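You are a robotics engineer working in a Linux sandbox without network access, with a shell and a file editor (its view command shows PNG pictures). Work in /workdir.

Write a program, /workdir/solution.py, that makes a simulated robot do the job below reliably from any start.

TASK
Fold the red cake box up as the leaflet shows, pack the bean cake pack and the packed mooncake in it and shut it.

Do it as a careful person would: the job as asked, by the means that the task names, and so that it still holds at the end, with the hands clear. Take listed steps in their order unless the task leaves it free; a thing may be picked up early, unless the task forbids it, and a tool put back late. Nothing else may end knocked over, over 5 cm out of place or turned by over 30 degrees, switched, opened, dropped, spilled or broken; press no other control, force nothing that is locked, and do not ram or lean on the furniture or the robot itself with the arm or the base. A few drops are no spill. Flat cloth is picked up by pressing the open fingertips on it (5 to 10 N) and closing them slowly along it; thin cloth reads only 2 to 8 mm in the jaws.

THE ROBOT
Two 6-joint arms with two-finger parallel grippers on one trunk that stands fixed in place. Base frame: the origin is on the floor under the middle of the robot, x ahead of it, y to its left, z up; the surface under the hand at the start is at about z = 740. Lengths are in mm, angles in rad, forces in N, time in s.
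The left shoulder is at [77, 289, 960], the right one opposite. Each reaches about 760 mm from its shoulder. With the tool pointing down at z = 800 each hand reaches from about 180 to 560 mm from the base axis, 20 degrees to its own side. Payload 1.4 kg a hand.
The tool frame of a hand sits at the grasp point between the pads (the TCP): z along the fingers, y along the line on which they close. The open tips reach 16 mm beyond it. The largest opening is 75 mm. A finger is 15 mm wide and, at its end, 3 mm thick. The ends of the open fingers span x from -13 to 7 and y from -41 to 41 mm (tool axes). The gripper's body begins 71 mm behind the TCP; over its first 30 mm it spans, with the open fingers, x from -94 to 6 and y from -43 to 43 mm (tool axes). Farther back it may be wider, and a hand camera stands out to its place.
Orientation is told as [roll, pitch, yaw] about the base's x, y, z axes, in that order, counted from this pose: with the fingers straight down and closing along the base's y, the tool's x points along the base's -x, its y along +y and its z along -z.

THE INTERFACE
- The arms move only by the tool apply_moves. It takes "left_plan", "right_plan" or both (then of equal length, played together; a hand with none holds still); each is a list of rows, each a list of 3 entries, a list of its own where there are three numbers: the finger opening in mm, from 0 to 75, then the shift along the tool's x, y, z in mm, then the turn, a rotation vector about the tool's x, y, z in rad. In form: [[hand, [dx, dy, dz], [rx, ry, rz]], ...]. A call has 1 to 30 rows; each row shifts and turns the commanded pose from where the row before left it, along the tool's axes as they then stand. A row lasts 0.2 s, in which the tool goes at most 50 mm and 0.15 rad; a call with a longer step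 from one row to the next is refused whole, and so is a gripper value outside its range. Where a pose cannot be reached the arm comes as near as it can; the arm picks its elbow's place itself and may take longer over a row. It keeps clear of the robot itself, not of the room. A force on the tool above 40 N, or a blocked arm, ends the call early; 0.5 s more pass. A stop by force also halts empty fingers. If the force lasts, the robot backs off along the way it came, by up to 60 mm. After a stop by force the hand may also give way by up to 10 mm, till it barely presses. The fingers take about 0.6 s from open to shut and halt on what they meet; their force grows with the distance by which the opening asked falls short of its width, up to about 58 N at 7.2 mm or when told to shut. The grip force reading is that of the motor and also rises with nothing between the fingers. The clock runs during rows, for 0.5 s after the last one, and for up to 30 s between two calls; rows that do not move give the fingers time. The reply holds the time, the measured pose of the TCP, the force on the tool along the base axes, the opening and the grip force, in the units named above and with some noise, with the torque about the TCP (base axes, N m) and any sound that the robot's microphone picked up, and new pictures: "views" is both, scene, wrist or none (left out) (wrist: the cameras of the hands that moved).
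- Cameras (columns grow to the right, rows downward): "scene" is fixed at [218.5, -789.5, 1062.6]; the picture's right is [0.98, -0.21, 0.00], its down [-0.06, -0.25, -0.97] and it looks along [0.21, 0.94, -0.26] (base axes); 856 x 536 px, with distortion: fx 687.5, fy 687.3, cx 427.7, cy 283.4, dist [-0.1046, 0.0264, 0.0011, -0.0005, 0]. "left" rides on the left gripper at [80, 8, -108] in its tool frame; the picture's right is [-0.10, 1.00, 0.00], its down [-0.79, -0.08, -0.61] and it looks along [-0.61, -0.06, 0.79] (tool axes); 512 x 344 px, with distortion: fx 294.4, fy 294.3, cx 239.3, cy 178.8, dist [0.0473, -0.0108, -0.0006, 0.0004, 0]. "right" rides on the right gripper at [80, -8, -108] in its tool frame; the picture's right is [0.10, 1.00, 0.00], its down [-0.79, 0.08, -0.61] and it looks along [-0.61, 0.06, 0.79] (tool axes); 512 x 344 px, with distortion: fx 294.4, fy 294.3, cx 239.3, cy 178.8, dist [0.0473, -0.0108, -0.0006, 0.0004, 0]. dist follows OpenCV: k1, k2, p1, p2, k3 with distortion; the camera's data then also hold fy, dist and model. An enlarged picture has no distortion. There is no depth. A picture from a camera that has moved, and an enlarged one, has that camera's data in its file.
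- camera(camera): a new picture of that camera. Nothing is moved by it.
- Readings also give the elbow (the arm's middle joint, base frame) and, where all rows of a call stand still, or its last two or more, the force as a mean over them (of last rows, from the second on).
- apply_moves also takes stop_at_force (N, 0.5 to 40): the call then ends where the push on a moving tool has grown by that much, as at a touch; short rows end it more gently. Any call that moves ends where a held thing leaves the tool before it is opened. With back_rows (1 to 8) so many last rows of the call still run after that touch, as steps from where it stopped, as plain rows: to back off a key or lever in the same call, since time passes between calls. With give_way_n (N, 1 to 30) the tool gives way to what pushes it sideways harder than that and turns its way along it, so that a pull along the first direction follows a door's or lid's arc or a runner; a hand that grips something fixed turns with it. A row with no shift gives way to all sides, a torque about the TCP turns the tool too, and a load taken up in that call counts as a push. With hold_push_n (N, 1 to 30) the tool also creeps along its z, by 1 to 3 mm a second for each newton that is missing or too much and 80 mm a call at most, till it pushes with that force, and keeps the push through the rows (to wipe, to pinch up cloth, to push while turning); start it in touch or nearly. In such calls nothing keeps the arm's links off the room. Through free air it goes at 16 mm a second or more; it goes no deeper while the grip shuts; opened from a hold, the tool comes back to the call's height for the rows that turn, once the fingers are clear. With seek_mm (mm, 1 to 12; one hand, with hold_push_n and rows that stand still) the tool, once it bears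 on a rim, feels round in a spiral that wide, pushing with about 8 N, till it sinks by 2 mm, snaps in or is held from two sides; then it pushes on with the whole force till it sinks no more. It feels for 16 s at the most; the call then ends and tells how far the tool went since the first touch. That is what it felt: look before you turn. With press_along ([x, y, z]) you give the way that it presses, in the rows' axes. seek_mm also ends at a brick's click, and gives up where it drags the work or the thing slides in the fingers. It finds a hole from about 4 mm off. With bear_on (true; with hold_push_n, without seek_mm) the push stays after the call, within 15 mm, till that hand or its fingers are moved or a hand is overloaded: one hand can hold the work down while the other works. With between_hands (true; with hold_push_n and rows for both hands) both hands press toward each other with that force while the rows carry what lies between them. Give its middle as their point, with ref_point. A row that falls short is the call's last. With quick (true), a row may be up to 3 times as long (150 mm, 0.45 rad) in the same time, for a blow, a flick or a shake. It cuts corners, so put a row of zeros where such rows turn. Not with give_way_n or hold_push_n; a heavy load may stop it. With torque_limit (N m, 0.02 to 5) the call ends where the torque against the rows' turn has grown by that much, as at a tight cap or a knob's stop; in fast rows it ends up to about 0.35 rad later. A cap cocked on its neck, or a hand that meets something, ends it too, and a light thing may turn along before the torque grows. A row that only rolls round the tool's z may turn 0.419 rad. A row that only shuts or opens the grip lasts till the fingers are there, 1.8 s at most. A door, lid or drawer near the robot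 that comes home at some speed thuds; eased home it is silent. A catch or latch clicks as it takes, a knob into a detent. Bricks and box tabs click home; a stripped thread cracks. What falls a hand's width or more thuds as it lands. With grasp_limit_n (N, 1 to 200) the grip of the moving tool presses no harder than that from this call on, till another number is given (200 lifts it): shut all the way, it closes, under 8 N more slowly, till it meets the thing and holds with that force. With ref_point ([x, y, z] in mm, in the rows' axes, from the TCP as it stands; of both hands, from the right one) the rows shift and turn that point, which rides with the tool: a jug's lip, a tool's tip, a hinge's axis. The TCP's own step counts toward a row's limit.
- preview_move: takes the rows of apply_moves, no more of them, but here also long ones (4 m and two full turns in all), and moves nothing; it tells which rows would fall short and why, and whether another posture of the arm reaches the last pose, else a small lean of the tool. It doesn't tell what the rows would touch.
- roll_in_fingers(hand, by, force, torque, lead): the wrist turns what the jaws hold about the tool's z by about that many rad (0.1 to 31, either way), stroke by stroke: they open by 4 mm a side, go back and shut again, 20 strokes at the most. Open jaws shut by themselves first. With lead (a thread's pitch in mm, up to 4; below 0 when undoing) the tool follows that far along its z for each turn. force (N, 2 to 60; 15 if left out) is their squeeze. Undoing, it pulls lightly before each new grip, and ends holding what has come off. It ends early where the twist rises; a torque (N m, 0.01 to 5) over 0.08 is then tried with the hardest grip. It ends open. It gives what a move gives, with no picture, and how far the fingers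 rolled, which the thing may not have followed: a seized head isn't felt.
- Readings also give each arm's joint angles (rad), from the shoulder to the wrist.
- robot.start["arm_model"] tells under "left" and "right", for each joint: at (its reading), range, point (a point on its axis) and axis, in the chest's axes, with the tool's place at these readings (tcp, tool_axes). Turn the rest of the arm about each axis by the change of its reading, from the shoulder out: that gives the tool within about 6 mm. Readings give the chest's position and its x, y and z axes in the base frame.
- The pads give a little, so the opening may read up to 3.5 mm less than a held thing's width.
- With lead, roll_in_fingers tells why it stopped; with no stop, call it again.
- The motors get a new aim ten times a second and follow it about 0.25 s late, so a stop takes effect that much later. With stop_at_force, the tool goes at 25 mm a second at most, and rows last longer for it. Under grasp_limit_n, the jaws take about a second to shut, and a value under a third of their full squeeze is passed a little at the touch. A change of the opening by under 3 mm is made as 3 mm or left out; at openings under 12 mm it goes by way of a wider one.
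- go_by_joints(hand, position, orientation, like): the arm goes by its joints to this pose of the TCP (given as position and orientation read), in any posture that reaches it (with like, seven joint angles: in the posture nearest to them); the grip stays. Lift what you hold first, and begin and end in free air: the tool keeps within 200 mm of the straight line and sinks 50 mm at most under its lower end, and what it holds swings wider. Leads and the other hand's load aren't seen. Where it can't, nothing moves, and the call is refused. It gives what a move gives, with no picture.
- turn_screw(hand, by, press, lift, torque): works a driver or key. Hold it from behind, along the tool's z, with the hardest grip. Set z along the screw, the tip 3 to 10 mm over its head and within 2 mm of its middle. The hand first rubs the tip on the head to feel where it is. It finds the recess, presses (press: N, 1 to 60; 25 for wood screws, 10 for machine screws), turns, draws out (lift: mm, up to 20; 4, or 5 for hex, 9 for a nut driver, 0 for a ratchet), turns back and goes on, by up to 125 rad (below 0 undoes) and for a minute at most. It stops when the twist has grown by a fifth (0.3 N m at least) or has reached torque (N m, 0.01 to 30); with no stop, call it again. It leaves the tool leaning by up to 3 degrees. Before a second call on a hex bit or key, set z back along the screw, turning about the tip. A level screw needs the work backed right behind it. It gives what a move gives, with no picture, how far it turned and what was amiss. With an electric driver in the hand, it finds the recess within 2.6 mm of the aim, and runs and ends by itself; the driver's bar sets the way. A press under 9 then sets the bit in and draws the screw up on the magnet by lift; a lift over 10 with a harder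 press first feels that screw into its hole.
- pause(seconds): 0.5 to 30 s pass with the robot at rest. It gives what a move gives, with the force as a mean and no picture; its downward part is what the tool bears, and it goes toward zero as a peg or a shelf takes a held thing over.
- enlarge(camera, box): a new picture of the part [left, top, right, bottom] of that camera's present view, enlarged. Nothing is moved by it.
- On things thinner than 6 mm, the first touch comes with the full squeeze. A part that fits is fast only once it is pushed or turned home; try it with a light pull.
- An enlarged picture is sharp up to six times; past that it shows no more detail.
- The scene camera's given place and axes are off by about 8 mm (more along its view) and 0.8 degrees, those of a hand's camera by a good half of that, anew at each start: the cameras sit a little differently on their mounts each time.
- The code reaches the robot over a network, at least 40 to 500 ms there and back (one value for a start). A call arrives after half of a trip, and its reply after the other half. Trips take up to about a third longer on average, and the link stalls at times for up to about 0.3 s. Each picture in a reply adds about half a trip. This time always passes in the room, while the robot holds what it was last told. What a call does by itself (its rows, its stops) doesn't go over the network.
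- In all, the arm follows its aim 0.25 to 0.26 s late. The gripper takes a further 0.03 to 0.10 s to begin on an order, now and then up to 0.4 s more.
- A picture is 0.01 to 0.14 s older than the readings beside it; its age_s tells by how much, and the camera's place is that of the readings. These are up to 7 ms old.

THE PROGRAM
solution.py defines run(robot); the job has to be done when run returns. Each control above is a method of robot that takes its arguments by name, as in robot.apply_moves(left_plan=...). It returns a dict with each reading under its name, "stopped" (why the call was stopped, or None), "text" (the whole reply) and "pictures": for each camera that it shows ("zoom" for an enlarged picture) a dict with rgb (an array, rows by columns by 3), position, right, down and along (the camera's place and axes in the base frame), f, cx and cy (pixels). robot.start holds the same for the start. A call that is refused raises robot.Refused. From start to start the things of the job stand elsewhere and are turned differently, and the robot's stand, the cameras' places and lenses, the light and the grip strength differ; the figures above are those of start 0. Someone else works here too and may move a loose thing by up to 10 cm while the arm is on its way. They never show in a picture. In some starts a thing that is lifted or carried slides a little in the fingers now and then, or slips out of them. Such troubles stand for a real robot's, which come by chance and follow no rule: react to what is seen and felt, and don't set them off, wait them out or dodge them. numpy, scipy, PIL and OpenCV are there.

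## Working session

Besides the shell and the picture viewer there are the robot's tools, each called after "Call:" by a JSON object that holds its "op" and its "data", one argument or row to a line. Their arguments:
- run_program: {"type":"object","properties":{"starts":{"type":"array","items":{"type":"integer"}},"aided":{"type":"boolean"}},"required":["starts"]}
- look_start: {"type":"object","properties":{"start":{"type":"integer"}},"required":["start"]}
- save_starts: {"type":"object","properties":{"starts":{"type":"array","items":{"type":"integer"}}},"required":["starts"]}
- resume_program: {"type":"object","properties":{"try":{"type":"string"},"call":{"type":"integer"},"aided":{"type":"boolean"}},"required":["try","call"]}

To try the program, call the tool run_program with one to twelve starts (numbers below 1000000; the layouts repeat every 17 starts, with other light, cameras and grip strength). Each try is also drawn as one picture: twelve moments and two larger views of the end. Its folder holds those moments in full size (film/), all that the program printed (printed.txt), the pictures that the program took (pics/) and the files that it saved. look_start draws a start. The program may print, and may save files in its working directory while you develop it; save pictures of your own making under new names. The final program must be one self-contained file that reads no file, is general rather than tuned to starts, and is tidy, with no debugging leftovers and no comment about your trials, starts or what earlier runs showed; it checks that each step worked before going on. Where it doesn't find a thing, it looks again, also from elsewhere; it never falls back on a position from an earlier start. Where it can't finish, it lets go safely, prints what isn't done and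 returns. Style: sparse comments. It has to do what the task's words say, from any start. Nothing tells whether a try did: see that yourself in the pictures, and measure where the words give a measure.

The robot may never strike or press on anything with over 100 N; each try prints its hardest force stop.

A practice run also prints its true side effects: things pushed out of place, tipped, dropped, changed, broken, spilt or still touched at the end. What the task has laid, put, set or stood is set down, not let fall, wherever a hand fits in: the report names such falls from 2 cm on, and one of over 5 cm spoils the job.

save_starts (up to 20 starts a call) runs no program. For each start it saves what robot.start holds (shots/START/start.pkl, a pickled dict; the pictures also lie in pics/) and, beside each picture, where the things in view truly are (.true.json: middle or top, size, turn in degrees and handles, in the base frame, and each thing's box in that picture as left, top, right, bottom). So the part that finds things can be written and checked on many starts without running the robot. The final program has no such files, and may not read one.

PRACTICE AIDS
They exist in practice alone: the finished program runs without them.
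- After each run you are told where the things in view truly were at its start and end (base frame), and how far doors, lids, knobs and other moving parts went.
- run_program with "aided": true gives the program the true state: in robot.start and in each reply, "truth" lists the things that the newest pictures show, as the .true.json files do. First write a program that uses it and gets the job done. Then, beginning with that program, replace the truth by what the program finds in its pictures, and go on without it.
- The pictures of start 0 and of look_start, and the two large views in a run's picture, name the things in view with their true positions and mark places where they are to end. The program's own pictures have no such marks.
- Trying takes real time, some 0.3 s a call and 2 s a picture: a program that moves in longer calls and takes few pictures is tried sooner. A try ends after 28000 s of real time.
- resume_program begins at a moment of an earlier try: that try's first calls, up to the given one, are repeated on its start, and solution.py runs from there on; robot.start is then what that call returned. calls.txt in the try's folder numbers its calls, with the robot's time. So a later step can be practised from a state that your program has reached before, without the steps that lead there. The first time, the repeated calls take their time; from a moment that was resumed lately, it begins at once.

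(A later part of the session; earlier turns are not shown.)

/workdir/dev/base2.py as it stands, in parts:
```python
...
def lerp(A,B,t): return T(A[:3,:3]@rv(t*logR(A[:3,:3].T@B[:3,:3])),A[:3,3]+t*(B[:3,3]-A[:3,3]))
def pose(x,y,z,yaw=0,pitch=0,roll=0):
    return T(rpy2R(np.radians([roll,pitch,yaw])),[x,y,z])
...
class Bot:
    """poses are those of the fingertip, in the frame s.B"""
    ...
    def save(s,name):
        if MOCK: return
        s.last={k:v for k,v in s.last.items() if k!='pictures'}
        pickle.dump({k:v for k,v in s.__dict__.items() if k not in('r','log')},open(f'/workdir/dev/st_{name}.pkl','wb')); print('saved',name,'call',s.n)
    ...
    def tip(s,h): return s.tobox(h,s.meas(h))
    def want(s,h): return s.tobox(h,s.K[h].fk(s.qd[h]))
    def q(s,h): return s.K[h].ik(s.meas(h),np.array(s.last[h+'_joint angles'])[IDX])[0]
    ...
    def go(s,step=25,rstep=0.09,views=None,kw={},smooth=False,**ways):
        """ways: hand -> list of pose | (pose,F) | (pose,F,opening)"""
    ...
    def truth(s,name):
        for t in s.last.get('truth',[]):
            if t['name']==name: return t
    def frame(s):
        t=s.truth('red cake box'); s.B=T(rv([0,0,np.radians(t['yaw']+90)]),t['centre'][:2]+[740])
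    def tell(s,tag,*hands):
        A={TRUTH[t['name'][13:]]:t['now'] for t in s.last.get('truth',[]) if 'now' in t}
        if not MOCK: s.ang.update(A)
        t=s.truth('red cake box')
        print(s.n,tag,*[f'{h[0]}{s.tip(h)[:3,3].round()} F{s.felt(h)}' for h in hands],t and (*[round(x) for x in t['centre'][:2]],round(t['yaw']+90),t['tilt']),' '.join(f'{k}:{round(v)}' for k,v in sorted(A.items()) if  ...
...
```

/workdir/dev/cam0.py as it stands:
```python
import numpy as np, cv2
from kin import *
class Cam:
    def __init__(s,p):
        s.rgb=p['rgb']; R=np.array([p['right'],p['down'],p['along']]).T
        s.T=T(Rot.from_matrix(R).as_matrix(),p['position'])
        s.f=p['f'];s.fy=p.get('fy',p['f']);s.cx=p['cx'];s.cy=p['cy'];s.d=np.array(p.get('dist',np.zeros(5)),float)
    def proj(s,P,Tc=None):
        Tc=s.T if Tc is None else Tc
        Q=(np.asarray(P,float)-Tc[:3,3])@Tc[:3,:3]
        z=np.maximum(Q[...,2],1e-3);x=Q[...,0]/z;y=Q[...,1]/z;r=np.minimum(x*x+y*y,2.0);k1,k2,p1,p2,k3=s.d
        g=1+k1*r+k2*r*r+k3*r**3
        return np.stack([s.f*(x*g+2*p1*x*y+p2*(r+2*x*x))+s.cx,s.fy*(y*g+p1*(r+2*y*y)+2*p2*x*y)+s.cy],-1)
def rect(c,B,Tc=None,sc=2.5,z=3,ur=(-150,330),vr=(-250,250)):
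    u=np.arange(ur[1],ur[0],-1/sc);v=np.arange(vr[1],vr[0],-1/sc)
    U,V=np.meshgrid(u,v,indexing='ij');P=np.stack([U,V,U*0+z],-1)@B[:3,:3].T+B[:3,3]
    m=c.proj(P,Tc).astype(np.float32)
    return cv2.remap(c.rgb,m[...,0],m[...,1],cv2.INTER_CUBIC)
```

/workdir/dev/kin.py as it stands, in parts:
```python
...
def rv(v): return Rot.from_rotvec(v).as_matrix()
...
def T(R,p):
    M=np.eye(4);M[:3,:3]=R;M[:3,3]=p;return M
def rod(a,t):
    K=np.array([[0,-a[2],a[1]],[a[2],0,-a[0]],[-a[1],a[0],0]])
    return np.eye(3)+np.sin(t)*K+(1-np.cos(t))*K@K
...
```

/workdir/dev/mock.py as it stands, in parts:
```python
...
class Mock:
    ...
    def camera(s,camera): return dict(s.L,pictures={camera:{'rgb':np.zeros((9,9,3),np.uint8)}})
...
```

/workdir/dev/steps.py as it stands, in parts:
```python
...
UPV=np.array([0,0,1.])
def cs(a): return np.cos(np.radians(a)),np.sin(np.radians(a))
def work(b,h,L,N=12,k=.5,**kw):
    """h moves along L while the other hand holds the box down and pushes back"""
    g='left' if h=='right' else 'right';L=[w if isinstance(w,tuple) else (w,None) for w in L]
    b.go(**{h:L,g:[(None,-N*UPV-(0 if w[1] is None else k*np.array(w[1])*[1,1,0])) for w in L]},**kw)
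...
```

```bash
cd /workdir; cat runs/038_start11/solution.py; cat runs/038_start11/printed.txt | head -30
cat > solution.py <<'E'
import sys; sys.path.insert(0,'/workdir/dev')
from steps import *
def trial(b,h,v,yaw,mode,lean,fp,pitch,amax=26,n=1):
    out=np.array([-1.,0,0]);P=np.array([-129.3,v,0.]);L=68
    op=75 if mode=='pad' else 0;s=np.sign(out@[-np.sin(np.radians(yaw)),np.cos(np.radians(yaw)),0])
    O=T(np.eye(3),[0,(-op/2 if op else 3)*s,0]);Oi=np.linalg.inv(O);R=rod(np.cross(out,UPV),np.radians(-lean))@pose(0,0,0,yaw,pitch)[:3,:3]
    def at(r,z): return T(R,P+r*out+z*UPV)@O
    def now(): q=(b.tip(h)@Oi)[:3,3]-P;return np.array([q@out,q[2]])
    def ang():
        t=b.truth('red cake box front wall');return t and t['now']
    b.go(**{h:[(at(10,30),None,op),at(9,12)]})
    b.go(**{h:[at(8,3),(at(8,0),-3*UPV)]},step=6);z0=now()[1]
    work(b,h,[(at(-3,z0),-3*UPV-3*out),(None,-3*UPV-7*out)],step=4);r0,z1=now()
    def arc(a,d=0):
        c,sn=cs(a);return at(r0-L+(L+d)*c,z1+(L+d)*sn),-fp*(c*out+sn*UPV)+min(a/19,1)*2.5*(c*UPV-sn*out),None
    print(h[0],mode,lean,fp,'p',pitch,f'z0 {z0:.1f} r0 {r0:.1f} z1 {z1:.1f}',end=' | ')
    a0=0
    for a in (9,16,amax):
        work(b,h,[arc(x) for x in np.linspace(a0,a,3)[1:]],step=6);a0=a;r,z=now();print(f'{ang()} ({r-r0:.0f},{z-z1:.0f})',end=' ')
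        if r<r0-15: break
    work(b,h,[arc(a,5)[0],arc(a,18)[0]]);t=b.truth('red cake box');print('rest',ang(),t['centre'][:2],t['yaw']);b.frame()
def run(robot):
    b=Bot(robot,'a1')
    H3=lambda z:pose(15,-25,z,0,-5,35)
    b.go(left=(pose(-95,55,90,-90,-15),None,75),right=H3(50))
    b.go(right=[H3(5),(None,[0,0,-12])],step=10,views='scene')
    for mode,lean,fp in [('pad',0,6),('pad',3,6),('pad',12,6),('pad',-3,6),('back',-3,6),('back',-8,6),('back',-14,6),('back',3,6),('back',-8,9)]:
        trial(b,'left',55,-90,mode,lean,fp,-15)
E
python3 dev/mock.py 11 a1
```

```text
import sys; sys.path.insert(0,'/workdir/dev')
from steps import *
def run(robot):
    b=Bot(robot,'a1')
    H3=lambda z:pose(38,0,z,0,-5,30)
    b.go(left=(pose(-95,45,90,-90,-10),None,75),right=H3(50))
    b.go(right=[H3(5),(None,[0,0,-12])],step=10,views='scene')
    for yaw,pi,le,fp,v in [(-95,-4,6,6,45)]:
        print(yaw,pi,le,fp,end=' ')
        edge_lift(b,'left',(-129.3,v),(-1,0),68,yaw,'front',amax=17,fp=fp,ft=2,pitch=pi,lean=le,watch=([0,4,8,10,11,12,12.5,13,13.5,14,15,17,20],([416, 320, 536, 396],),11)); b.frame()
-95 -4 6 6 front down [9.5 1.2] edge [-1.3  1.9] 
  0: 0.1 r0.3 z0.4 F[ 6.1 -0.4 -0.7] R[-4.2, -0.3, 0.8] 372.0,-90.0
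  4: 0.8 r-0.3 z1.6 F[ 5.1 -0.7  5.2] R[-5.3, 1.3, -1.9] 372.0,-90.0
  8: 4.2 r-0.5 z5.5 F[ 5.1 -0.6  6. ] R[-5.2, 1.5, -2.0] 372.0,-90.0
  10: 5.4 r-0.7 z7.1 F[ 5.2 -0.5  5.9] R[-5.5, 0.5, -2.7] 372.0,-90.0
  11: 5.8 r-0.9 z7.5 F[ 5.2 -0.4  5.6] R[-6.4, 0.8, -2.8] 372.0,-90.0
  12: 7.5 r-1.2 z9.6 F[ 5.5 -0.4  5.1] R[-6.4, 0.7, -2.5] 372.0,-90.0
  12.5: 7.5 r-1.3 z9.7 F[ 5.4 -0.4  5.4] R[-5.9, 0.0, -2.4] 372.0,-90.0
  13: 0.1 r-28.1 z15.8 F[ 1.1 -0.4  3.5] R[-0.8, -0.9, -1.0] 372.0,-91.0!! run:28 trial:12 | l tip-table -6
!! run:28 trial:13 work:8 | l tip-table -6
!! run:28 trial:19 work:8 | l tip-table -3
calls 65 time 82
```

```bash
cd /workdir; sed -i "s/for mode,lean,fp in .*/for mode,lean,fp in [('pad',4,6),('pad',12,6),('pad',18,6),('back',-3,6),('back',-8,6),('back',-14,6),('back',3,6),('back',-8,9),('back',-20,6)]:/" solution.py; python3 dev/mock.py 11 a1
```

```text
!! run:28 trial:12 | l tip-table -3
!! run:28 trial:13 work:8 | l tip-table -3
calls 65 time 83
```

Call:
{"op": "resume_program", "data": {
  "try": "034_start11",
  "call": 14,
  "aided": true
}}

```text
start 11: the program ran to its end; ended at 128 s after 49 calls; force stops 0; side effects: gift is still touched; picture: runs/039_start11/film.png
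truly, at the start (base frame, mm): red cake box middle [298.0, -2.0, 741.0], turned -90.0 degrees; bean cake pack middle [460.0, -225.0, 750.0], turned -129.0 degrees; red cake box inside top [302.0, -2.0, 743.0], turned -90.0 degrees; packed mooncake middle [354.0, -341.0, 751.0], turned 140.0 degrees; red cake box left inner wall middle [296.0, 195.0, 741.0], turned to 0.0 degrees (shut 90.0, open 0.0); red cake box right inner wall middle [299.0, -198.0, 741.0], turned to 0.0 degrees (shut 90.0, open 0.0); red cake box right wall top middle [299.0, -161.0, 741.0], turned to 0.0 degrees (shut 90.0, open 0.0); red cake box left wall top middle [296.0, 158.0, 741.0], turned to 0.0 degrees (shut 90.0, open 0.0); red cake box right outer wall middle [298.0, -124.0, 741.0], turned to 0.0 degrees (shut 90.0, open 0.0); red cake box right back ear middle [393.0, -113.0, 741.0], turned to 0.0 degrees (shut 90.0, open 0.0); red cake box left outer wall middle [297.0, 121.0, 741.0], turned to 0.0 degrees (shut 90.0, open 0.0); red cake box right front ear middle [204.0, -115.0, 741.0], turned to -0.0 degrees (shut 90.0, open 0.0); red cake box left back ear middle [391.0, 112.0, 741.0], turned to 0.0 degrees (shut 90.0, open 0.0); red cake box left front ear middle [202.0, 110.0, 741.0], turned to -0.0 degrees (shut 90.0, open 0.0); red cake box right lid wing middle [488.0, -103.0, 741.0], turned to 0.0 degrees (shut 90.0, open 0.0); red cake box left lid wing middle [487.0, 102.0, 741.0], turned to 0.0 degrees (shut 90.0, open 0.0)
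truly, at the end (base frame, mm): red cake box middle [400.0, -5.0, 741.0], turned -111.0 degrees; bean cake pack middle [460.0, -225.0, 750.0], turned -129.0 degrees; red cake box inside top [404.0, -7.0, 743.0], turned -111.0 degrees; packed mooncake middle [354.0, -341.0, 751.0], turned 140.0 degrees; red cake box left front ear middle [352.0, 133.0, 742.0], turned to 0.0 degrees (shut 90.0, open 0.0); red cake box front wall middle [311.0, 28.0, 741.0], turned to 0.0 degrees (shut 90.0, open 0.0); red cake box right outer wall middle [357.0, -120.0, 742.0], turned to 0.0 degrees (shut 90.0, open 0.0); red cake box back wall middle [486.0, -38.0, 757.0], turned to 26.9 degrees (shut 90.0, open 0.0); red cake box right back ear middle [445.0, -143.0, 756.0], turned to 0.0 degrees (shut 90.0, open 0.0); red cake box right front ear middle [272.0, -77.0, 742.0], turned to 0.1 degrees (shut 90.0, open 0.0); red cake box right wall top middle [344.0, -155.0, 742.0], turned to -0.0 degrees (shut 90.0, open 0.0); red cake box left outer wall middle [444.0, 109.0, 742.0], turned to 0.0 degrees (shut 90.0, open 0.0); red cake box right inner wall middle [331.0, -189.0, 742.0], turned to -0.0 degrees (shut 90.0, open 0.0); red cake box left wall top middle [457.0, 144.0, 742.0], turned to 0.0 degrees (shut 90.0, open 0.0); red cake box left back ear middle [525.0, 68.0, 756.0], turned to 0.0 degrees (shut 90.0, open 0.0); red cake box lid middle [565.0, -68.0, 799.0], turned to -0.6 degrees (shut 90.0, open 0.0)
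truly, parts that move: red cake box left inner wall turns from 90 (shut) to 0 (open) degrees: 0 at the start, 0 to 0 on the way, -0 at the end; red cake box right inner wall turns from 90 (shut) to 0 (open) degrees: 0 at the start, 0 to 0 on the way, -0 at the end; red cake box right wall top turns from 90 (shut) to 0 (open) degrees: 0 at the start, 0 to 0 on the way, -0 at the end; red cake box left wall top turns from 90 (shut) to 0 (open) degrees: 0 at the start, 0 to 0 on the way, 0 at the end; red cake box right outer wall turns from 90 (shut) to 0 (open) degrees: 0 at the start, 0 to 0 on the way, 0 at the end; red cake box right back ear turns from 90 (shut) to 0 (open) degrees: 0 at the start, 0 to 0 on the way, 0 at the end; red cake box left outer wall turns from 90 (shut) to 0 (open) degrees: 0 at the start, 0 to 0 on the way, 0 at the end; red cake box right front ear turns from 90 (shut) to 0 (open) degrees: -0 at the start, -0 to 0.1 on the way, 0.1 at the end
l pad 4 6 p -15 z0 4.0 r0 -2.0 z1 4.5 | 0.4 (-34,19) rest 0.4 [374.0, 2.0] -92.0
l pad 12 6 p -15 z0 4.3 r0 -5.5 z1 4.9 | 1.2 (-31,19) rest 1.2 [380.0, 1.0] -96.0
l pad 18 6 p -15 z0 3.8 r0 -1.4 z1 4.6 | 0.6 (-23,18) rest 0.6 [383.0, 1.0] -98.0
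l back -3 6 p -15 z0 3.1 r0 -0.8 z1 3.2 | 5.7 (-2,8) 0.0 (-46,34) rest 0.0 [386.0, 0.0] -100.0
l back -8 6 p -15 z0 2.3 r0 -2.3 z1 3.4 | 5.2 (-2,7) 0.1 (-50,31) rest 0.1 [388.0, -1.0] -101.0
l back -14 6 p -15 z0 2.2 r0 -3.2 z1 2.5 | 1.2 (-42,18) rest 1.2 [391.0, -2.0] -103.0
l back 3 6 p -15 z0 2.9 r0 -1.5 z1 3.6 | 0.8 (-41,26) rest 0.8 [393.0, -2.0] -104.0
l back -8 9 p -15 z0 2.4 r0 -2.6 z1 2.4 | 0.0 (-77,31) rest 0.0 [399.0, -4.0] -109.0
l back -20 6 p -15 z0 1.3 r0 -3.5 z1 1.7 | 0.0 (-46,14) rest 0.0 [400.0, -5.0] -111.0
```

```bash
cd /workdir
python3 - <<'E'
import json,glob,pickle,numpy as np
for n in range(17):
    tr={}
    for f in glob.glob(f'shots/{n}/pics/*.true.json'):
        for t in json.load(open(f))['things']: tr[t['name']]=t
    s=pickle.load(open(f'shots/{n}/start.pkl','rb'));c=s['pictures']['scene']
    b=tr['red cake box'];o=[f"{k.split()[-2][:4]} {[int(x) for x in t['centre'][:2]]} {int(t['yaw'])}" for k,t in sorted(tr.items()) if 'red cake' not in k and 'centre' in t]
    print(n,[int(x) for x in b['centre'][:2]],int(b['yaw']+90),o,'cam',np.round(c['position']).astype(int),int(c['f']))
E
python3 - <<'E'
import sys; sys.path.insert(0,'/workdir/dev')
from cam0 import *
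import pickle
from PIL import Image,ImageDraw
W=Image.new('RGB',(1560,900))
for n in range(17):
    s=pickle.load(open(f'/workdir/shots/{n}/start.pkl','rb'));c=Cam(s['pictures']['scene'])
    im=Image.fromarray(rect(c,T(np.eye(3),[0,0,740]),sc=0.2,z=0,ur=(100,1000),vr=(-700,600))[:,:,:]);d=ImageDraw.Draw(im)
    for y in(-600,-300,0,300): d.line([((600-y)*.2,0),((600-y)*.2,180)],fill=(255,255,255),width=1) if y==0 else d.line([((600-y)*.2,170),((600-y)*.2,180)],fill=(255,255,0))
    for x in(200,400,600,800): d.line([(0,(1000-x)*.2),(8,(1000-x)*.2)],fill=(255,255,0))
    d.text((3,3),str(n),fill=(255,255,0));W.paste(im.resize((312,216)),((n%5)*312,(n//5)*220))
W.save('/tmp/a.png')
E
```

```text
0 [356, 134] 1 ['cake [359, -225] 109', 'pack [267, -178] 124'] cam [ 218 -790 1063] 687
1 [379, 122] 10 ['cake [292, -196] 46', 'pack [425, -250] -151'] cam [ 120  819 1062] 670Traceback (most recent call last):
  File "<stdin>", line 7, in <module>
KeyError: 'yaw'
```

View /tmp/a.png

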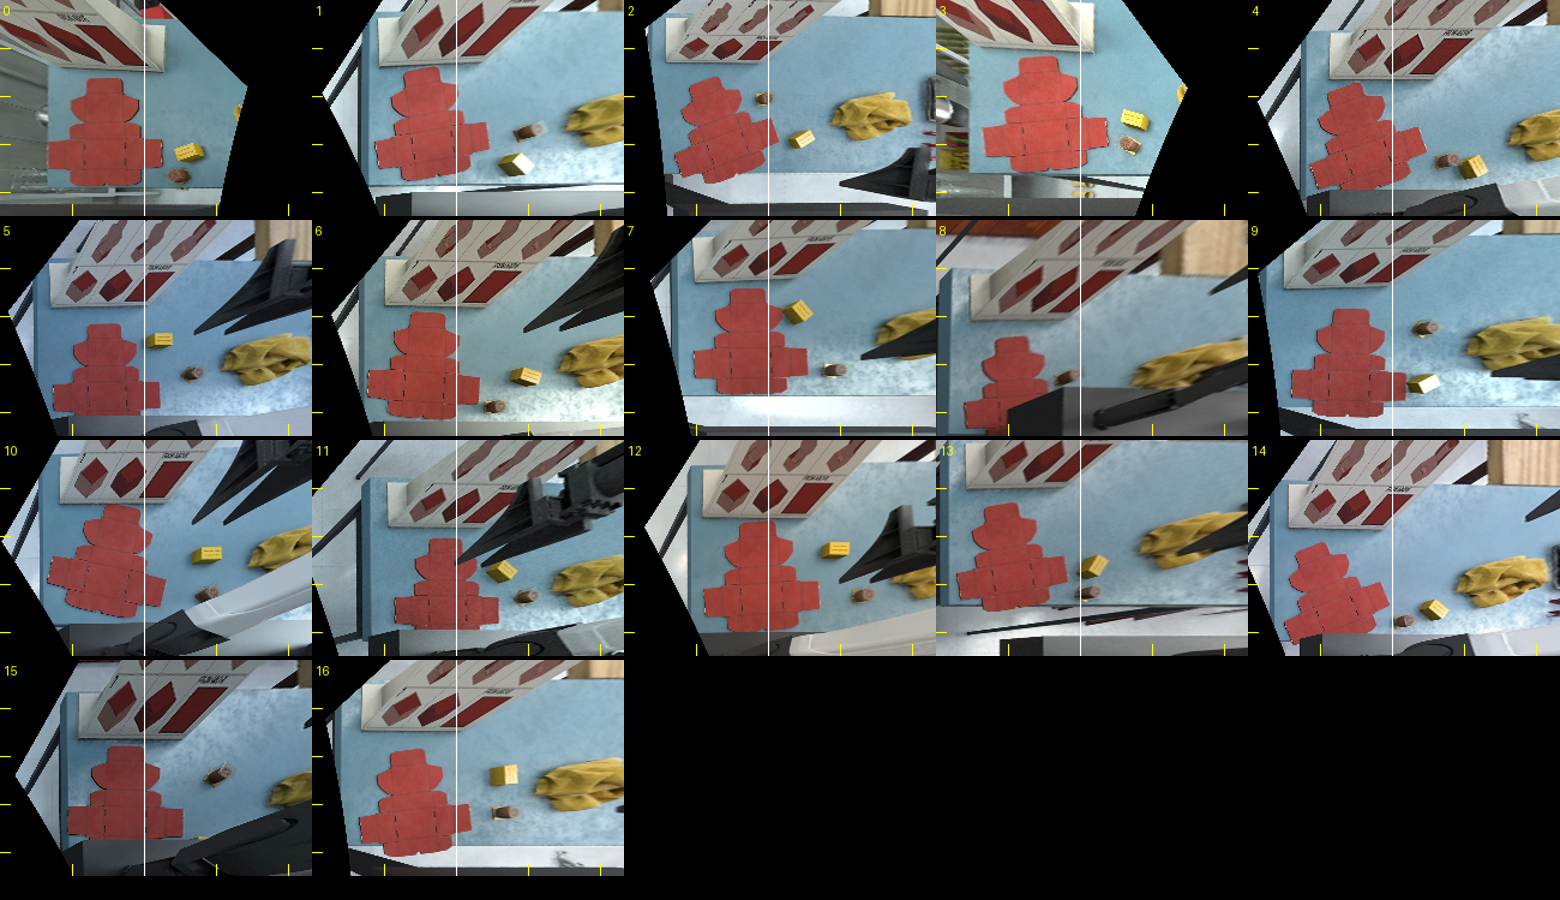

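```bash
cd /workdir; python3 - <<'E'
import json,glob,pickle,numpy as np
for n in range(17):
    tr={}
    for f in glob.glob(f'shots/{n}/pics/*.true.json'):
        for t in json.load(open(f))['things']: tr[t['name']]=t
    s=pickle.load(open(f'shots/{n}/start.pkl','rb'));c=s['pictures']['scene']
    b=tr['red cake box'];o=[f"{k.split()[1][:4]} {[int(x) for x in t['centre'][:2]]} {int(t.get('yaw',999))}" for k,t in sorted(tr.items()) if 'red cake' not in k and 'centre' in t]
    print(n,[int(x) for x in b['centre'][:2]],int(b['yaw']+90),*o,'cam',np.round(c['position']).astype(int),int(c['f']),'L',np.round(s['left_position']).astype(int),'R',np.round(s['right_position']).astype(int))
E
```

```text
0 [356, 134] 1 cake [359, -225] 109 moon [267, -178] 124 cam [ 218 -790 1063] 687 L [319  98 953] R [ 305 -136 1012]
1 [379, 122] 10 cake [292, -196] 46 moon [425, -250] -151 cam [ 120  819 1062] 670 L [354 173 952] R [ 253 -470  970]
2 [383, 148] 20 cake [421, -172] -59 moon [596, -11] 10 t-sh [527, -456] 999 cam [ 394  846 1274] 611 L [300 143 999] R [ 279 -437  982]
3 [412, 86] 6 cake [474, -263] -105 moon [382, -238] -31 cam [ 131 -730 1116] 672 L [281 438 951] R [ 354 -174  952]
4 [336, 132] 19 cake [290, -262] 28 moon [319, -171] 93 cam [  49  823 1174] 673 L [ 308  128 1005] R [ 312 -125  974]
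5 [271, 136] 2 cake [502, -81] 90 moon [364, -229] 138 cam [  88  826 1207] 649 L [357 164 953] R [ 361 -160  952]
6 [318, 136] -4 cake [357, -264] 72 moon [236, -146] -1 cam [ 114  792 1169] 636 L [360 166 953] R [ 264 -463 1014]
7 [407, 87] 1 cake [609, -89] -141 moon [374, -236] -12 cam [ 274  841 1153] 687 L [358 172 952] R [ 346 -190  952]
8 [222, 234] 6 cake [267, -43] -3 moon [356, 37] 10 cam [-326 1620 1202] 687 L [251 379 971] R [273   2 953]
9 [311, 195] -2 cake [317, -83] -63 moon [537, -97] 52 t-sh [477, -406] 999 cam [ 352  942 1132] 663 L [350 249 951] R [ 294 -413  951]
10 [391, 180] -14 cake [476, -198] -91 moon [324, -206] 41 cam [ -23  786 1247] 687 L [366 160 952] R [ 310 -127  999]
11 [298, -2] 0 cake [460, -225] -129 moon [354, -341] 140 cam [   3 1138 1234] 687 L [300 391 949] R [ 324 -291 1018]
12 [325, 46] 3 cake [509, -232] 88 moon [331, -347] 177 cam [  72  684 1255] 616 L [268  50 953] R [ 332 -214  984]
13 [431, 265] 9 cake [468, -48] -32 moon [363, -38] -28 t-sh [577, -406] 999 cam [  97 1260 1178] 687 L [343 278 952] R [ 386 -430  945]
14 [288, 208] 23 cake [301, -202] 52 moon [252, -75] 11 cam [  57  893 1187] 645 L [ 320  236 1028] R [274 -26 979]
15 [321, 102] -2 cake [218, -178] -93 moon [496, -256] 56 cam [ -13  761 1108] 683 L [322  86 953] R [ 251 -479 1007]
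16 [313, 169] 7 cake [511, -170] 4 moon [360, -186] -173 cam [ 344  904 1081] 646 L [352 180 953] R [ 272 -445  979]
```

```bash
cd /workdir; cp dev/steps.py dev/steps_old.py; cat > dev/steps.py <<'E'
from base2 import *
import base2
UPV=np.array([0,0,1.])
HAND={1:'left',-1:'right'}
def cs(a): return np.cos(np.radians(a)),np.sin(np.radians(a))
def mp(s,u,v,z,yaw=0,pitch=0,roll=0): return pose(u,s*v,z,s*yaw,pitch,s*roll)
def mv(s,u,v,z): return np.array([u,s*v,z],float)
def sh(M,u=0,v=0,z=0): return T(np.eye(3),[u,v,z])@M
def work(b,h,L,N=12,k=.5,**kw):
    """h moves along L while the other hand holds the box down and pushes back"""
    g='left' if h=='right' else 'right';L=[w if isinstance(w,tuple) else (w,None) for w in L]
    b.go(**{h:L,g:[(None,-N*UPV-(0 if w[1] is None else k*np.array(w[1])*[1,1,0])) for w in L]},**kw)
def look(b,tag='',mock=None):
    b.last={**b.last,**b.r.camera(camera='scene')};b.n+=1
    if base2.MOCK:
        if mock is not None: b.B=T(rv([0,0,np.radians(mock[2])]),[*mock[:2],740])
    else: b.frame()
    b.tell(tag)
def hp(s,u,v,z,lean=30,yaw=-90): return mp(s,u,v,z,yaw,-lean)
def press(b,h,M,N=12,views='scene',**o):
    b.go(**{h:[sh(M,z=5),(None,-N*UPV)]},step=12,views=views,**o)
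def drag(b,x,y,yaw,v=125,N=8,u=0):
    G=np.linalg.inv(b.B)@T(rv([0,0,np.radians(yaw)]),[x,y,740]);P={s:hp(s,u,v,3,25,-75) for s in HAND}
    b.go(**{HAND[s]:[(sh(P[s],z=70),None,0),sh(P[s],z=20)] for s in HAND})
    W={}
    for s in HAND:
        d=(G@P[s])[:3,3]-P[s][:3,3];f=d/np.linalg.norm(d)*N*.55-N*UPV
        W[HAND[s]]=[P[s],(None,-N*UPV),(None,f)]+[(lerp(np.eye(4),G,t)@P[s],f) for t in(.33,.67,1)]+[(None,-N*UPV),None,sh(G@P[s],z=60)]
    b.go(**W,step=12);look(b,'dragged',(x,y,yaw))
def edge_lift(b,h,p,out,L,yaw,name,amax=50,fp=6,ft=2,lean=8,pitch=0,op=75):
    out=np.array([*out,0.]);P=np.array([*p,0.]);s=np.sign(out@[-np.sin(np.radians(yaw)),np.cos(np.radians(yaw)),0])
    O=T(np.eye(3),[0,-op/2*s,0]);Oi=np.linalg.inv(O);R=rod(np.cross(out,UPV),np.radians(-lean))@pose(0,0,0,yaw,pitch)[:3,:3]
    def at(r,z): return T(R,P+r*out+z*UPV)@O
    def now(): q=(b.tip(h)@Oi)[:3,3]-P;return np.array([q@out,q[2]])
    b.go(**{h:[(at(10,50),None,op),at(9,12)]})
    b.go(**{h:[at(8,3),(at(8,0),-3*UPV)]},step=6);z0=now()[1];print(name,'down',now(),end=' ')
    work(b,h,[(at(-3,z0),-3*UPV-3*out),(None,-3*UPV-7*out)],step=4);r0,z1=now();print('edge',now(),end=' ')
    def arc(a,d=0):
        c,sn=cs(a);return at(r0-L+(L+d)*c,z1+(L+d)*sn),-fp*(c*out+sn*UPV)+min(a/19,1)*ft*(c*UPV-sn*out),None,{name:a}
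    work(b,h,[arc(a) for a in np.linspace(0,amax,int(amax/6)+2)],step=8);b.tell('lifted',h)
    work(b,h,[arc(amax,5)[0],arc(amax,18)[0],(at(r0+12,z1+(L+18)*cs(amax)[1]),None,None,{name:amax*.4})],step=10)
def wing_lift(b):
    M=hp(-1,175,45,0,30,-55)
    b.go(left=(pose(198,110,70,0,-8),None,75),right=(sh(M,z=50),None,0));press(b,'right',M)
    edge_lift(b,'left',(198,133),(0,1),56,0,'lwing',pitch=-8,amax=55)
    b.go(right=[sh(M,z=8),sh(M,z=50)],left=(pose(198,170,70,0,0,-30),None,0))
def lid_arc(a,r=135,v=55,F=1.2):
    c,s=cs(a);return pose(61.5+r*c,v,r*s,0,0,np.interp(a,[40,80,130,170],[-58,-45,-45,-30])),np.array([-s,0,c])*F,None,{'back':a+4}
def raise_lid(b,top=100):
    M=hp(-1,0,35,0,32)
    W=lambda v,z,r=-58:pose(198,v,z,0,0,r)
    b.go(right=[sh(M,z=50)],left=[W(160,40),W(150,15)]);press(b,'right',M,left=[W(140,6),W(135,5)]);b.tell('ready','left')
    b.ang['lwing']=50
    work(b,'left',[(W(100,5),[0,-1,0]),(W(80,8),[0,-2,0]),(W(55,14),[0,-3,0])],k=1.3,step=8);b.tell('under','left')
    b.go(left=[lid_arc(a) for a in range(10,top+1,10)],step=12);b.tell('up','left')
    b.go(left=[lid_arc(a,F=0)[:3]+({'back':max(a+4,.47*top)},) for a in np.arange(top-15,30,-15)]+[lid_arc(35,v=160)[0]]);b.ang['lwing']=25;b.tell('rest')
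    b.go(right=[sh(M,z=8),sh(M,z=60)])
def slide(b,x,y,N=8):
    M=hp(-1,0,0,3,32);d=(np.linalg.inv(b.B)@[x,y,740,1])[:3];f=d/np.linalg.norm(d)*N*.55-N*UPV;E=sh(M,*d)
    b.go(right=[sh(M,z=60),sh(M,z=20)],left=sh(b.want('left'),max(d[0],0),30))
    b.go(right=[M,(M,-N*UPV),(M,f),(E,f),(E,-N*UPV),E,sh(E,z=50)],step=12);look(b,'slid',(x,y,0))
def front_crease(b,top=60):
    M=hp(-1,-105,35,0,32);a0=b.ang['back']
    def arc(t,a,F=0,r=135,v=55):
        c,s=cs(t);c2,s2=cs(t+a)
        return pose(-61.5+123*c+r*c2,v,123*s+r*s2,0,0,-45),np.array([-s2,0,c2])*F,None,{'back':180}
    b.go(right=[sh(M,z=50)],left=[arc(0,a0-14,v=170)[0]]);press(b,'right',M,left=[arc(0,a0-14,v=100)[0],arc(0,a0-14)[0]])
    b.go(left=[arc(0,a0-4)[:3]]+[arc(t,a0+min(t/2,10)-4,.8)[:3] for t in range(10,top+1,10)],step=15,views='scene');b.tell('tilted','left')
    b.go(left=[arc(t,a0-4)[:3] for t in np.arange(top-10,15,-10)],step=20);b.tell('back','left')
    b.go(right=[sh(M,z=5),sh(M,z=15),sh(M,z=30),sh(M,z=70)],left=[arc(12,a0-4)[0],arc(5,a0-6)[0],arc(0,a0-14)[0],arc(0,a0-14,v=170)[0]],step=15);b.ang['front']=27
E
cat > solution.py <<'E'
import sys; sys.path.insert(0,'/workdir/dev')
from steps import *
def run(robot):
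    b=Bot(robot); b.frame()
    drag(b,320,120,0)
    wing_lift(b); look(b,'wing'); b.save('b1')
    raise_lid(b); look(b,'lid'); b.save('b2')
    slide(b,390,120); b.save('b3')
    front_crease(b); look(b,'crease'); b.save('b4')
E
python3 dev/mock.py 1
```

```text
FAIL ['base2.py:88', 'base2.py:46'] Short('left ik 1.0 [-24. 158.  17. 168.  72. -37.] at [198.  162.5  47.5]')
calls 10 time 29
```

```bash
cd /workdir; python3 - <<'E'
import re
s=open('dev/steps.py').read()
s=s.replace("pose(61.5+r*c,v,r*s,0,0,np.interp","pose(61.5+r*c,v,r*s,np.interp(a,[30,70],[18,0]),0,np.interp")
s=s.replace("W=lambda v,z,r=-58:pose(198,v,z,0,0,r)","W=lambda v,z,r=-58:pose(198,v,z,18,0,r)")
s=s.replace("left=(pose(198,170,70,0,0,-30),None,0)","left=(pose(198,170,70,10,-5,-30),None,0)")
s=s.replace("123*s+r*s2,0,0,-45)","123*s+r*s2,np.interp(t+a,[40,80],[18,0]),0,-45)")
open('dev/steps.py','w').write(s)
E
python3 dev/mock.py 1
```

```text
FAIL ['base2.py:88', 'base2.py:46'] Short('left ik 0.0 [-31. 163.  -3. 158.  60.  -5.] at [172.5 185.9  76.6]')
!! run:7 raise_:54 work:12 | l fing-lwing -1
!! run:7 raise_:55 | l fing-lwing -1, l fing-lid -1, l body-lwing 5
!! run:7 raise_:56 | l fing-lid -1, l fing-lwing -1, l body-lwing 6
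!! run:8 slide:61 | r fing-back -1
calls 18 time 55
```

```bash
cd /workdir; sed -i "s/left=sh(b.want('left'),max(d\[0\],0),30))/left=pose(110,200,110,10,0,-40))/" dev/steps.py; python3 dev/mock.py 1
```

```text
!! run:7 raise_:54 work:12 | l fing-lwing -1
!! run:7 raise_:55 | l fing-lwing -1, l fing-lid -1, l body-lwing 5
!! run:7 raise_:56 | l fing-lid -1, l fing-lwing -1, l body-lwing 6
!! run:8 slide:61 | r fing-back -1
!! run:9 front_:67 press:21 | l fing-lwing -1, l body-lwing -1, l fing-lid -1
!! run:9 front_:68 | l fing-lid -1, l fing-lwing -1, l body-lwing 1
!! run:9 front_:70 | l fing-lwing -1, l fing-lid -1, l body-lwing -1
calls 23 time 72
```

```bash
cd /workdir; sed -i "s/np.interp(t+a,\[40,80\],\[18,0\]),0,-45)/np.interp(t+a,[40,80],[12,0]),0,np.interp(t+a,[50,90],[-60,-45]))/; s/arc(0,a0-14/arc(0,a0-20/g" dev/steps.py; python3 dev/mock.py 1
```

```text
FAIL ['base2.py:88', 'base2.py:46'] Short('left ik 22.4 [-29. 152.  32. 143.  53. -15.] at [181.8 170.   61.3]')
!! run:7 raise_:54 work:12 | l fing-lwing -1
!! run:7 raise_:55 | l fing-lwing -1, l fing-lid -1, l body-lwing 5
!! run:7 raise_:56 | l fing-lid -1, l fing-lwing -1, l body-lwing 6
!! run:8 slide:61 | r fing-back -1
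calls 18 time 55
```

```bash
cd /workdir; sed -i "s/np.interp(t+a,\[40,80\],\[12,0\])/np.interp(t+a,[45,90],[28,0])/; s/def arc(t,a,F=0,r=135,v=55)/def arc(t,a,F=0,r=105,v=55)/" dev/steps.py; python3 dev/mock.py 1
```

```text
!! run:7 raise_:54 work:12 | l fing-lwing -1
!! run:7 raise_:55 | l fing-lwing -1, l fing-lid -1, l body-lwing 5
!! run:7 raise_:56 | l fing-lid -1, l fing-lwing -1, l body-lwing 6
!! run:8 slide:61 | r fing-back -1
!! run:9 front_:67 press:21 | l fing-lwing -1, l body-lwing -1, l fing-lid 0
!! run:9 front_:68 | l fing-lid -1, l fing-lwing -1, l body-lwing -1
!! run:9 front_:70 | l fing-lwing -1, l fing-lid -1, l body-lwing -1
calls 23 time 71
```

Call:
{"op": "run_program", "data": {
  "starts": [1],
  "aided": true
}}

```text
start 1: the program ran to its end; ended at 76 s after 28 calls; force stops 0; side effects: none; picture: runs/040_start1/film.png
truly, at the start (base frame, mm): red cake box middle [379.0, 122.0, 741.0], turned -80.0 degrees; bean cake pack middle [292.0, -196.0, 750.0], turned 46.0 degrees; red cake box inside top [383.0, 123.0, 743.0], turned -80.0 degrees; packed mooncake middle [425.0, -250.0, 751.0], turned -151.0 degrees; red cake box left outer wall middle [359.0, 243.0, 741.0], turned to 0.0 degrees (shut 90.0, open 0.0); red cake box front wall middle [286.0, 106.0, 741.0], turned to 0.0 degrees (shut 90.0, open 0.0); red cake box left front ear middle [268.0, 217.0, 741.0], turned to -0.0 degrees (shut 90.0, open 0.0); red cake box left wall top middle [353.0, 280.0, 741.0], turned to 0.0 degrees (shut 90.0, open 0.0); red cake box back wall middle [474.0, 138.0, 741.0], turned to -0.0 degrees (shut 90.0, open 0.0); red cake box left back ear middle [453.0, 249.0, 741.0], turned to 0.0 degrees (shut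 90.0, open 0.0); red cake box left inner wall middle [347.0, 316.0, 741.0], turned to 0.0 degrees (shut 90.0, open 0.0); red cake box right outer wall middle [400.0, 1.0, 741.0], turned to 0.0 degrees (shut 90.0, open 0.0); red cake box right front ear middle [305.0, -5.0, 741.0], turned to -0.0 degrees (shut 90.0, open 0.0); red cake box right back ear middle [491.0, 27.0, 741.0], turned to 0.0 degrees (shut 90.0, open 0.0); red cake box right wall top middle [406.0, -36.0, 741.0], turned to 0.0 degrees (shut 90.0, open 0.0); red cake box left lid wing middle [550.0, 255.0, 741.0], turned to 0.0 degrees (shut 90.0, open 0.0)
truly, at the end (base frame, mm): red cake box middle [373.0, 115.0, 741.0], turned -86.0 degrees; bean cake pack middle [292.0, -196.0, 750.0], turned 46.0 degrees; red cake box inside top [377.0, 115.0, 743.0], turned -86.0 degrees; packed mooncake middle [425.0, -250.0, 751.0], turned -151.0 degrees; red cake box front wall middle [278.0, 108.0, 745.0], turned to 5.2 degrees (shut 90.0, open 0.0); red cake box right front ear middle [287.0, -4.0, 745.0], turned to 1.0 degrees (shut 90.0, open 0.0); red cake box left back ear middle [451.0, 233.0, 763.0], turned to 1.3 degrees (shut 90.0, open 0.0); red cake box left lid wing middle [518.0, 225.0, 833.0], turned to 25.9 degrees (shut 90.0, open 0.0); red cake box right outer wall middle [382.0, -8.0, 742.0], turned to 0.2 degrees (shut 90.0, open 0.0); red cake box left inner wall middle [360.0, 311.0, 742.0], turned to -0.0 degrees (shut 90.0, open 0.0); red cake box right wall top middle [384.0, -45.0, 742.0], turned to 0.1 degrees (shut 90.0, open 0.0); red cake box left wall top middle [362.0, 274.0, 742.0], turned to 0.1 degrees (shut 90.0, open 0.0); red cake box left front ear middle [272.0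, 220.0, 744.0], turned to 0.0 degrees (shut 90.0, open 0.0); red cake box left outer wall middle [365.0, 237.0, 742.0], turned to 0.1 degrees (shut 90.0, open 0.0); red cake box back wall middle [461.0, 121.0, 764.0], turned to 40.1 degrees (shut 90.0, open 0.0); red cake box right inner wall middle [387.0, -81.0, 742.0], turned to -0.0 degrees (shut 90.0, open 0.0)
truly, parts that move: red cake box left outer wall turns from 90 (shut) to 0 (open) degrees: 0 at the start, 0 to 0.6 on the way, 0.1 at the end; red cake box front wall turns from 90 (shut) to 0 (open) degrees: 0 at the start, 0 to 21.1 on the way, 5.2 at the end; red cake box left front ear turns from 90 (shut) to 0 (open) degrees: -0 at the start, -0 to -0 on the way, 0 at the end; red cake box left wall top turns from 90 (shut) to 0 (open) degrees: 0 at the start, 0 to 0.1 on the way, 0.1 at the end; red cake box back wall turns from 90 (shut) to 0 (open) degrees: -0 at the start, -0 to 89.5 on the way, 40.1 at the end; red cake box left back ear turns from 90 (shut) to 0 (open) degrees: 0 at the start, 0 to 1.3 on the way, 1.3 at the end; red cake box left inner wall turns from 90 (shut) to 0 (open) degrees: 0 at the start, 0 to 0 on the way, -0 at the end; red cake box right outer wall turns from 90 (shut) to 0 (open) degrees: 0 at the start, 0 to 2.3 on the way, 0.2 at the end
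3 dragged (336, 120, 5, 0) 
lwing down [ 8.2 -0. ] edge [-2.   0.4] 9 lifted l[196.  78.  47.] F[-0.4 -6.3  0.4] (336, 120, 5, 0) lwing:45
12 wing (337, 120, 5, 0) lwing:19
saved b1 call 12
14 ready l[198. 135.   5.] F[ 1.5 -1.3 -1. ] (337, 121, 5, 0) lwing:19
15 under l[202.  58.  11.] F[-0.8 -4.1  0. ] (344, 122, -2, 0) back:6 lid:2 lwing:51
16 up l[ 80.  73. 126.] F[-7.4 -4.7  0.1] (333, 123, 5, 2) back:85 lid:-4 lwing:40 rfe:2 rout:2 tuck:-4
17 rest (337, 122, 3, 0) back:34 lwing:26
19 lid (337, 122, 3, 0) back:34 lwing:26
saved b2 call 19
22 slid (377, 126, 3, 0) back:32 lwing:26
saved b3 call 22
25 tilted l[ -3.  56. 212.] F[-3.3 -1.3 -2.1] (379, 119, -1, 21) back:90 front:21 lid:6 lwing:26 rout:2
26 back l[126.  59. 122.] F[ 0.9 -1.3 -1.1] (383, 119, -1, 4) back:72 front:4 lid:4 lwing:28
28 crease (373, 115, 4, 0) back:40 front:5 lwing:26
saved b4 call 28
```

```bash
cd /workdir
python3 - <<'E'
s=open('dev/steps.py').read()
s=s.replace("def raise_lid(b,top=100)","def raise_lid(b,top=60)").replace("np.arange(top-15,30,-15)]+[lid_arc(35,v=160)[0]]","np.arange(top-15,14,-15)]+[lid_arc(15,v=160)[0]]")
s=s.replace("r=105,v=55)","r=90,v=58)")
s=s.replace("d=(np.linalg.inv(b.B)@[x,y,740,1])[:3];","d=1.35*(np.linalg.inv(b.B)@[x,y,740,1])[:3];")
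s=s.replace("arc(0,a0-20","arc(0,a0-16").replace("a0+min(t/2,10)-4,.8","a0+min(t,22)-4,1")
open('dev/steps.py','w').write(s)
E
cat > solution.py <<'E'
import sys; sys.path.insert(0,'/workdir/dev')
from steps import *
def run(robot):
    b=Bot(robot,'b1')
    raise_lid(b); look(b,'lid'); b.save('b2')
    slide(b,385,120); b.save('b3')
    front_crease(b); look(b,'crease'); b.save('b4')
E
python3 dev/mock.py 1 b1
```

```text
!! run:5 raise_:54 work:12 | l fing-lwing -1
!! run:5 raise_:55 | l fing-lwing -1, l fing-lid -1, l body-lwing 5
!! run:5 raise_:56 | l fing-lid -1, l fing-lwing -1, l body-lwing -1
!! run:7 front_:67 press:21 | l fing-lwing -1, l fing-lbe -1, l fing-lid -1, l body-lbe 2, l body-lwing 5
!! run:7 front_:68 | l fing-lid -1, l fing-lwing -1
!! run:7 front_:70 | l fing-lwing -1, l fing-lid -1, l fing-lbe -1, l body-lbe 2, l body-lwing 5
calls 13 time 40
```

Call:
{"op": "resume_program", "data": {
  "try": "040_start1",
  "call": 12,
  "aided": true
}}

```text
start 1: the program ran to its end; ended at 75 s after 16 calls; force stops 0; side effects: none; picture: runs/041_start1/film.png
truly, at the start (base frame, mm): red cake box middle [379.0, 122.0, 741.0], turned -80.0 degrees; bean cake pack middle [292.0, -196.0, 750.0], turned 46.0 degrees; red cake box inside top [383.0, 123.0, 743.0], turned -80.0 degrees; packed mooncake middle [425.0, -250.0, 751.0], turned -151.0 degrees; red cake box left outer wall middle [359.0, 243.0, 741.0], turned to 0.0 degrees (shut 90.0, open 0.0); red cake box front wall middle [286.0, 106.0, 741.0], turned to 0.0 degrees (shut 90.0, open 0.0); red cake box left front ear middle [268.0, 217.0, 741.0], turned to -0.0 degrees (shut 90.0, open 0.0); red cake box left wall top middle [353.0, 280.0, 741.0],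 turned to 0.0 degrees (shut 90.0, open 0.0); red cake box back wall middle [474.0, 138.0, 741.0], turned to -0.0 degrees (shut 90.0, open 0.0); red cake box left back ear middle [453.0, 249.0, 741.0], turned to 0.0 degrees (shut 90.0, open 0.0); red cake box left inner wall middle [347.0, 316.0, 741.0], turned to 0.0 degrees (shut 90.0, open 0.0); red cake box right outer wall middle [400.0, 1.0, 741.0], turned to 0.0 degrees (shut 90.0, open 0.0); red cake box right front ear middle [305.0, -5.0, 741.0], turned to -0.0 degrees (shut 90.0, open 0.0); red cake box right back ear middle [491.0, 27.0, 741.0], turned to 0.0 degrees (shut 90.0, open 0.0); red cake box right wall top middle [406.0, -36.0, 741.0], turned to 0.0 degrees (shut 90.0, open 0.0); red cake box left lid wing middle [550.0, 255.0, 741.0], turned to 0.0 degrees (shut 90.0, open 0.0)
truly, at the end (base frame, mm): red cake box middle [380.0, 115.0, 741.0], turned -92.0 degrees; bean cake pack middle [292.0, -196.0, 750.0], turned 46.0 degrees; red cake box inside top [384.0, 115.0, 743.0], turned -92.0 degrees; packed mooncake middle [425.0, -250.0, 751.0], turned -151.0 degrees; red cake box front wall middle [288.0, 117.0, 755.0], turned to 23.6 degrees (shut 90.0, open 0.0); red cake box right front ear middle [286.0, 5.0, 755.0], turned to 0.9 degrees (shut 90.0, open 0.0); red cake box left back ear middle [474.0, 225.0, 755.0], turned to 1.4 degrees (shut 90.0, open 0.0); red cake box left lid wing middle [562.0, 209.0, 795.0], turned to 27.0 degrees (shut 90.0, open 0.0); red cake box right outer wall middle [377.0, -8.0, 742.0], turned to 0.4 degrees (shut 90.0, open 0.0); red cake box left inner wall middle [385.0, 311.0, 742.0], turned to -0.0 degrees (shut 90.0, open 0.0); red cake box left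 wall top middle [384.0, 275.0, 742.0], turned to 0.1 degrees (shut 90.0, open 0.0); red cake box right wall top middle [375.0, -45.0, 742.0], turned to 0.1 degrees (shut 90.0, open 0.0); red cake box left outer wall middle [383.0, 237.0, 742.0], turned to 0.2 degrees (shut 90.0, open 0.0); red cake box left front ear middle [292.0, 230.0, 755.0], turned to 0.0 degrees (shut 90.0, open 0.0); red cake box right inner wall middle [374.0, -82.0, 742.0], turned to -0.0 degrees (shut 90.0, open 0.0); red cake box back wall middle [473.0, 112.0, 755.0], turned to 23.1 degrees (shut 90.0, open 0.0)
truly, parts that move: red cake box left outer wall turns from 90 (shut) to 0 (open) degrees: 0 at the start, 0 to 0.4 on the way, 0.2 at the end; red cake box front wall turns from 90 (shut) to 0 (open) degrees: 0 at the start, 0 to 66.1 on the way, 23.6 at the end; red cake box left front ear turns from 90 (shut) to 0 (open) degrees: -0 at the start, -0 to -0 on the way, 0 at the end; red cake box left wall top turns from 90 (shut) to 0 (open) degrees: 0 at the start, 0 to 0.1 on the way, 0.1 at the end; red cake box back wall turns from 90 (shut) to 0 (open) degrees: -0 at the start, -0 to 62.3 on the way, 23.1 at the end; red cake box left back ear turns from 90 (shut) to 0 (open) degrees: 0 at the start, -0.1 to 1.4 on the way, 1.4 at the end; red cake box left inner wall turns from 90 (shut) to 0 (open) degrees: 0 at the start, 0 to 0 on the way, -0 at the end; red cake box right outer wall turns from 90 (shut) to 0 (open) degrees: 0 at the start, 0 to 1.9 on the way, 0.4 at the end
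14 ready l[199. 136.   7.] F[ 1.3 -1.6 -1.2] (337, 121, 5, 0) lwing:19
15 under l[202.  59.  11.] F[-0.6 -4.5 -0.2] (344, 122, -1, 0) back:6 lid:2 lwing:51
16 up l[134.  68. 105.] F[-2.2 -3.   1.8] (344, 122, -2, 0) back:62 lid:4 lwing:43
17 rest (344, 122, -2, 0) back:22 lwing:26
19 lid (344, 122, -2, 0) back:22 lwing:26
saved b2 call 19
22 slid (385, 125, -1, 0) back:21 lwing:26
saved b3 call 22
25 tilted l[ -7.  69. 186.] F[-2.9 -2.7  0.7] (353, 121, -4, 66) back:34 front:66 lid:-7 lwing:27
26 back l[126.  59.  97.] F[ 1.9 -1.9 -0.6] (382, 118, -5, 31) back:33 front:31 lid:-6 lwing:31
28 crease (380, 115, -2, 0) back:23 front:24 lwing:27
saved b4 call 28
```

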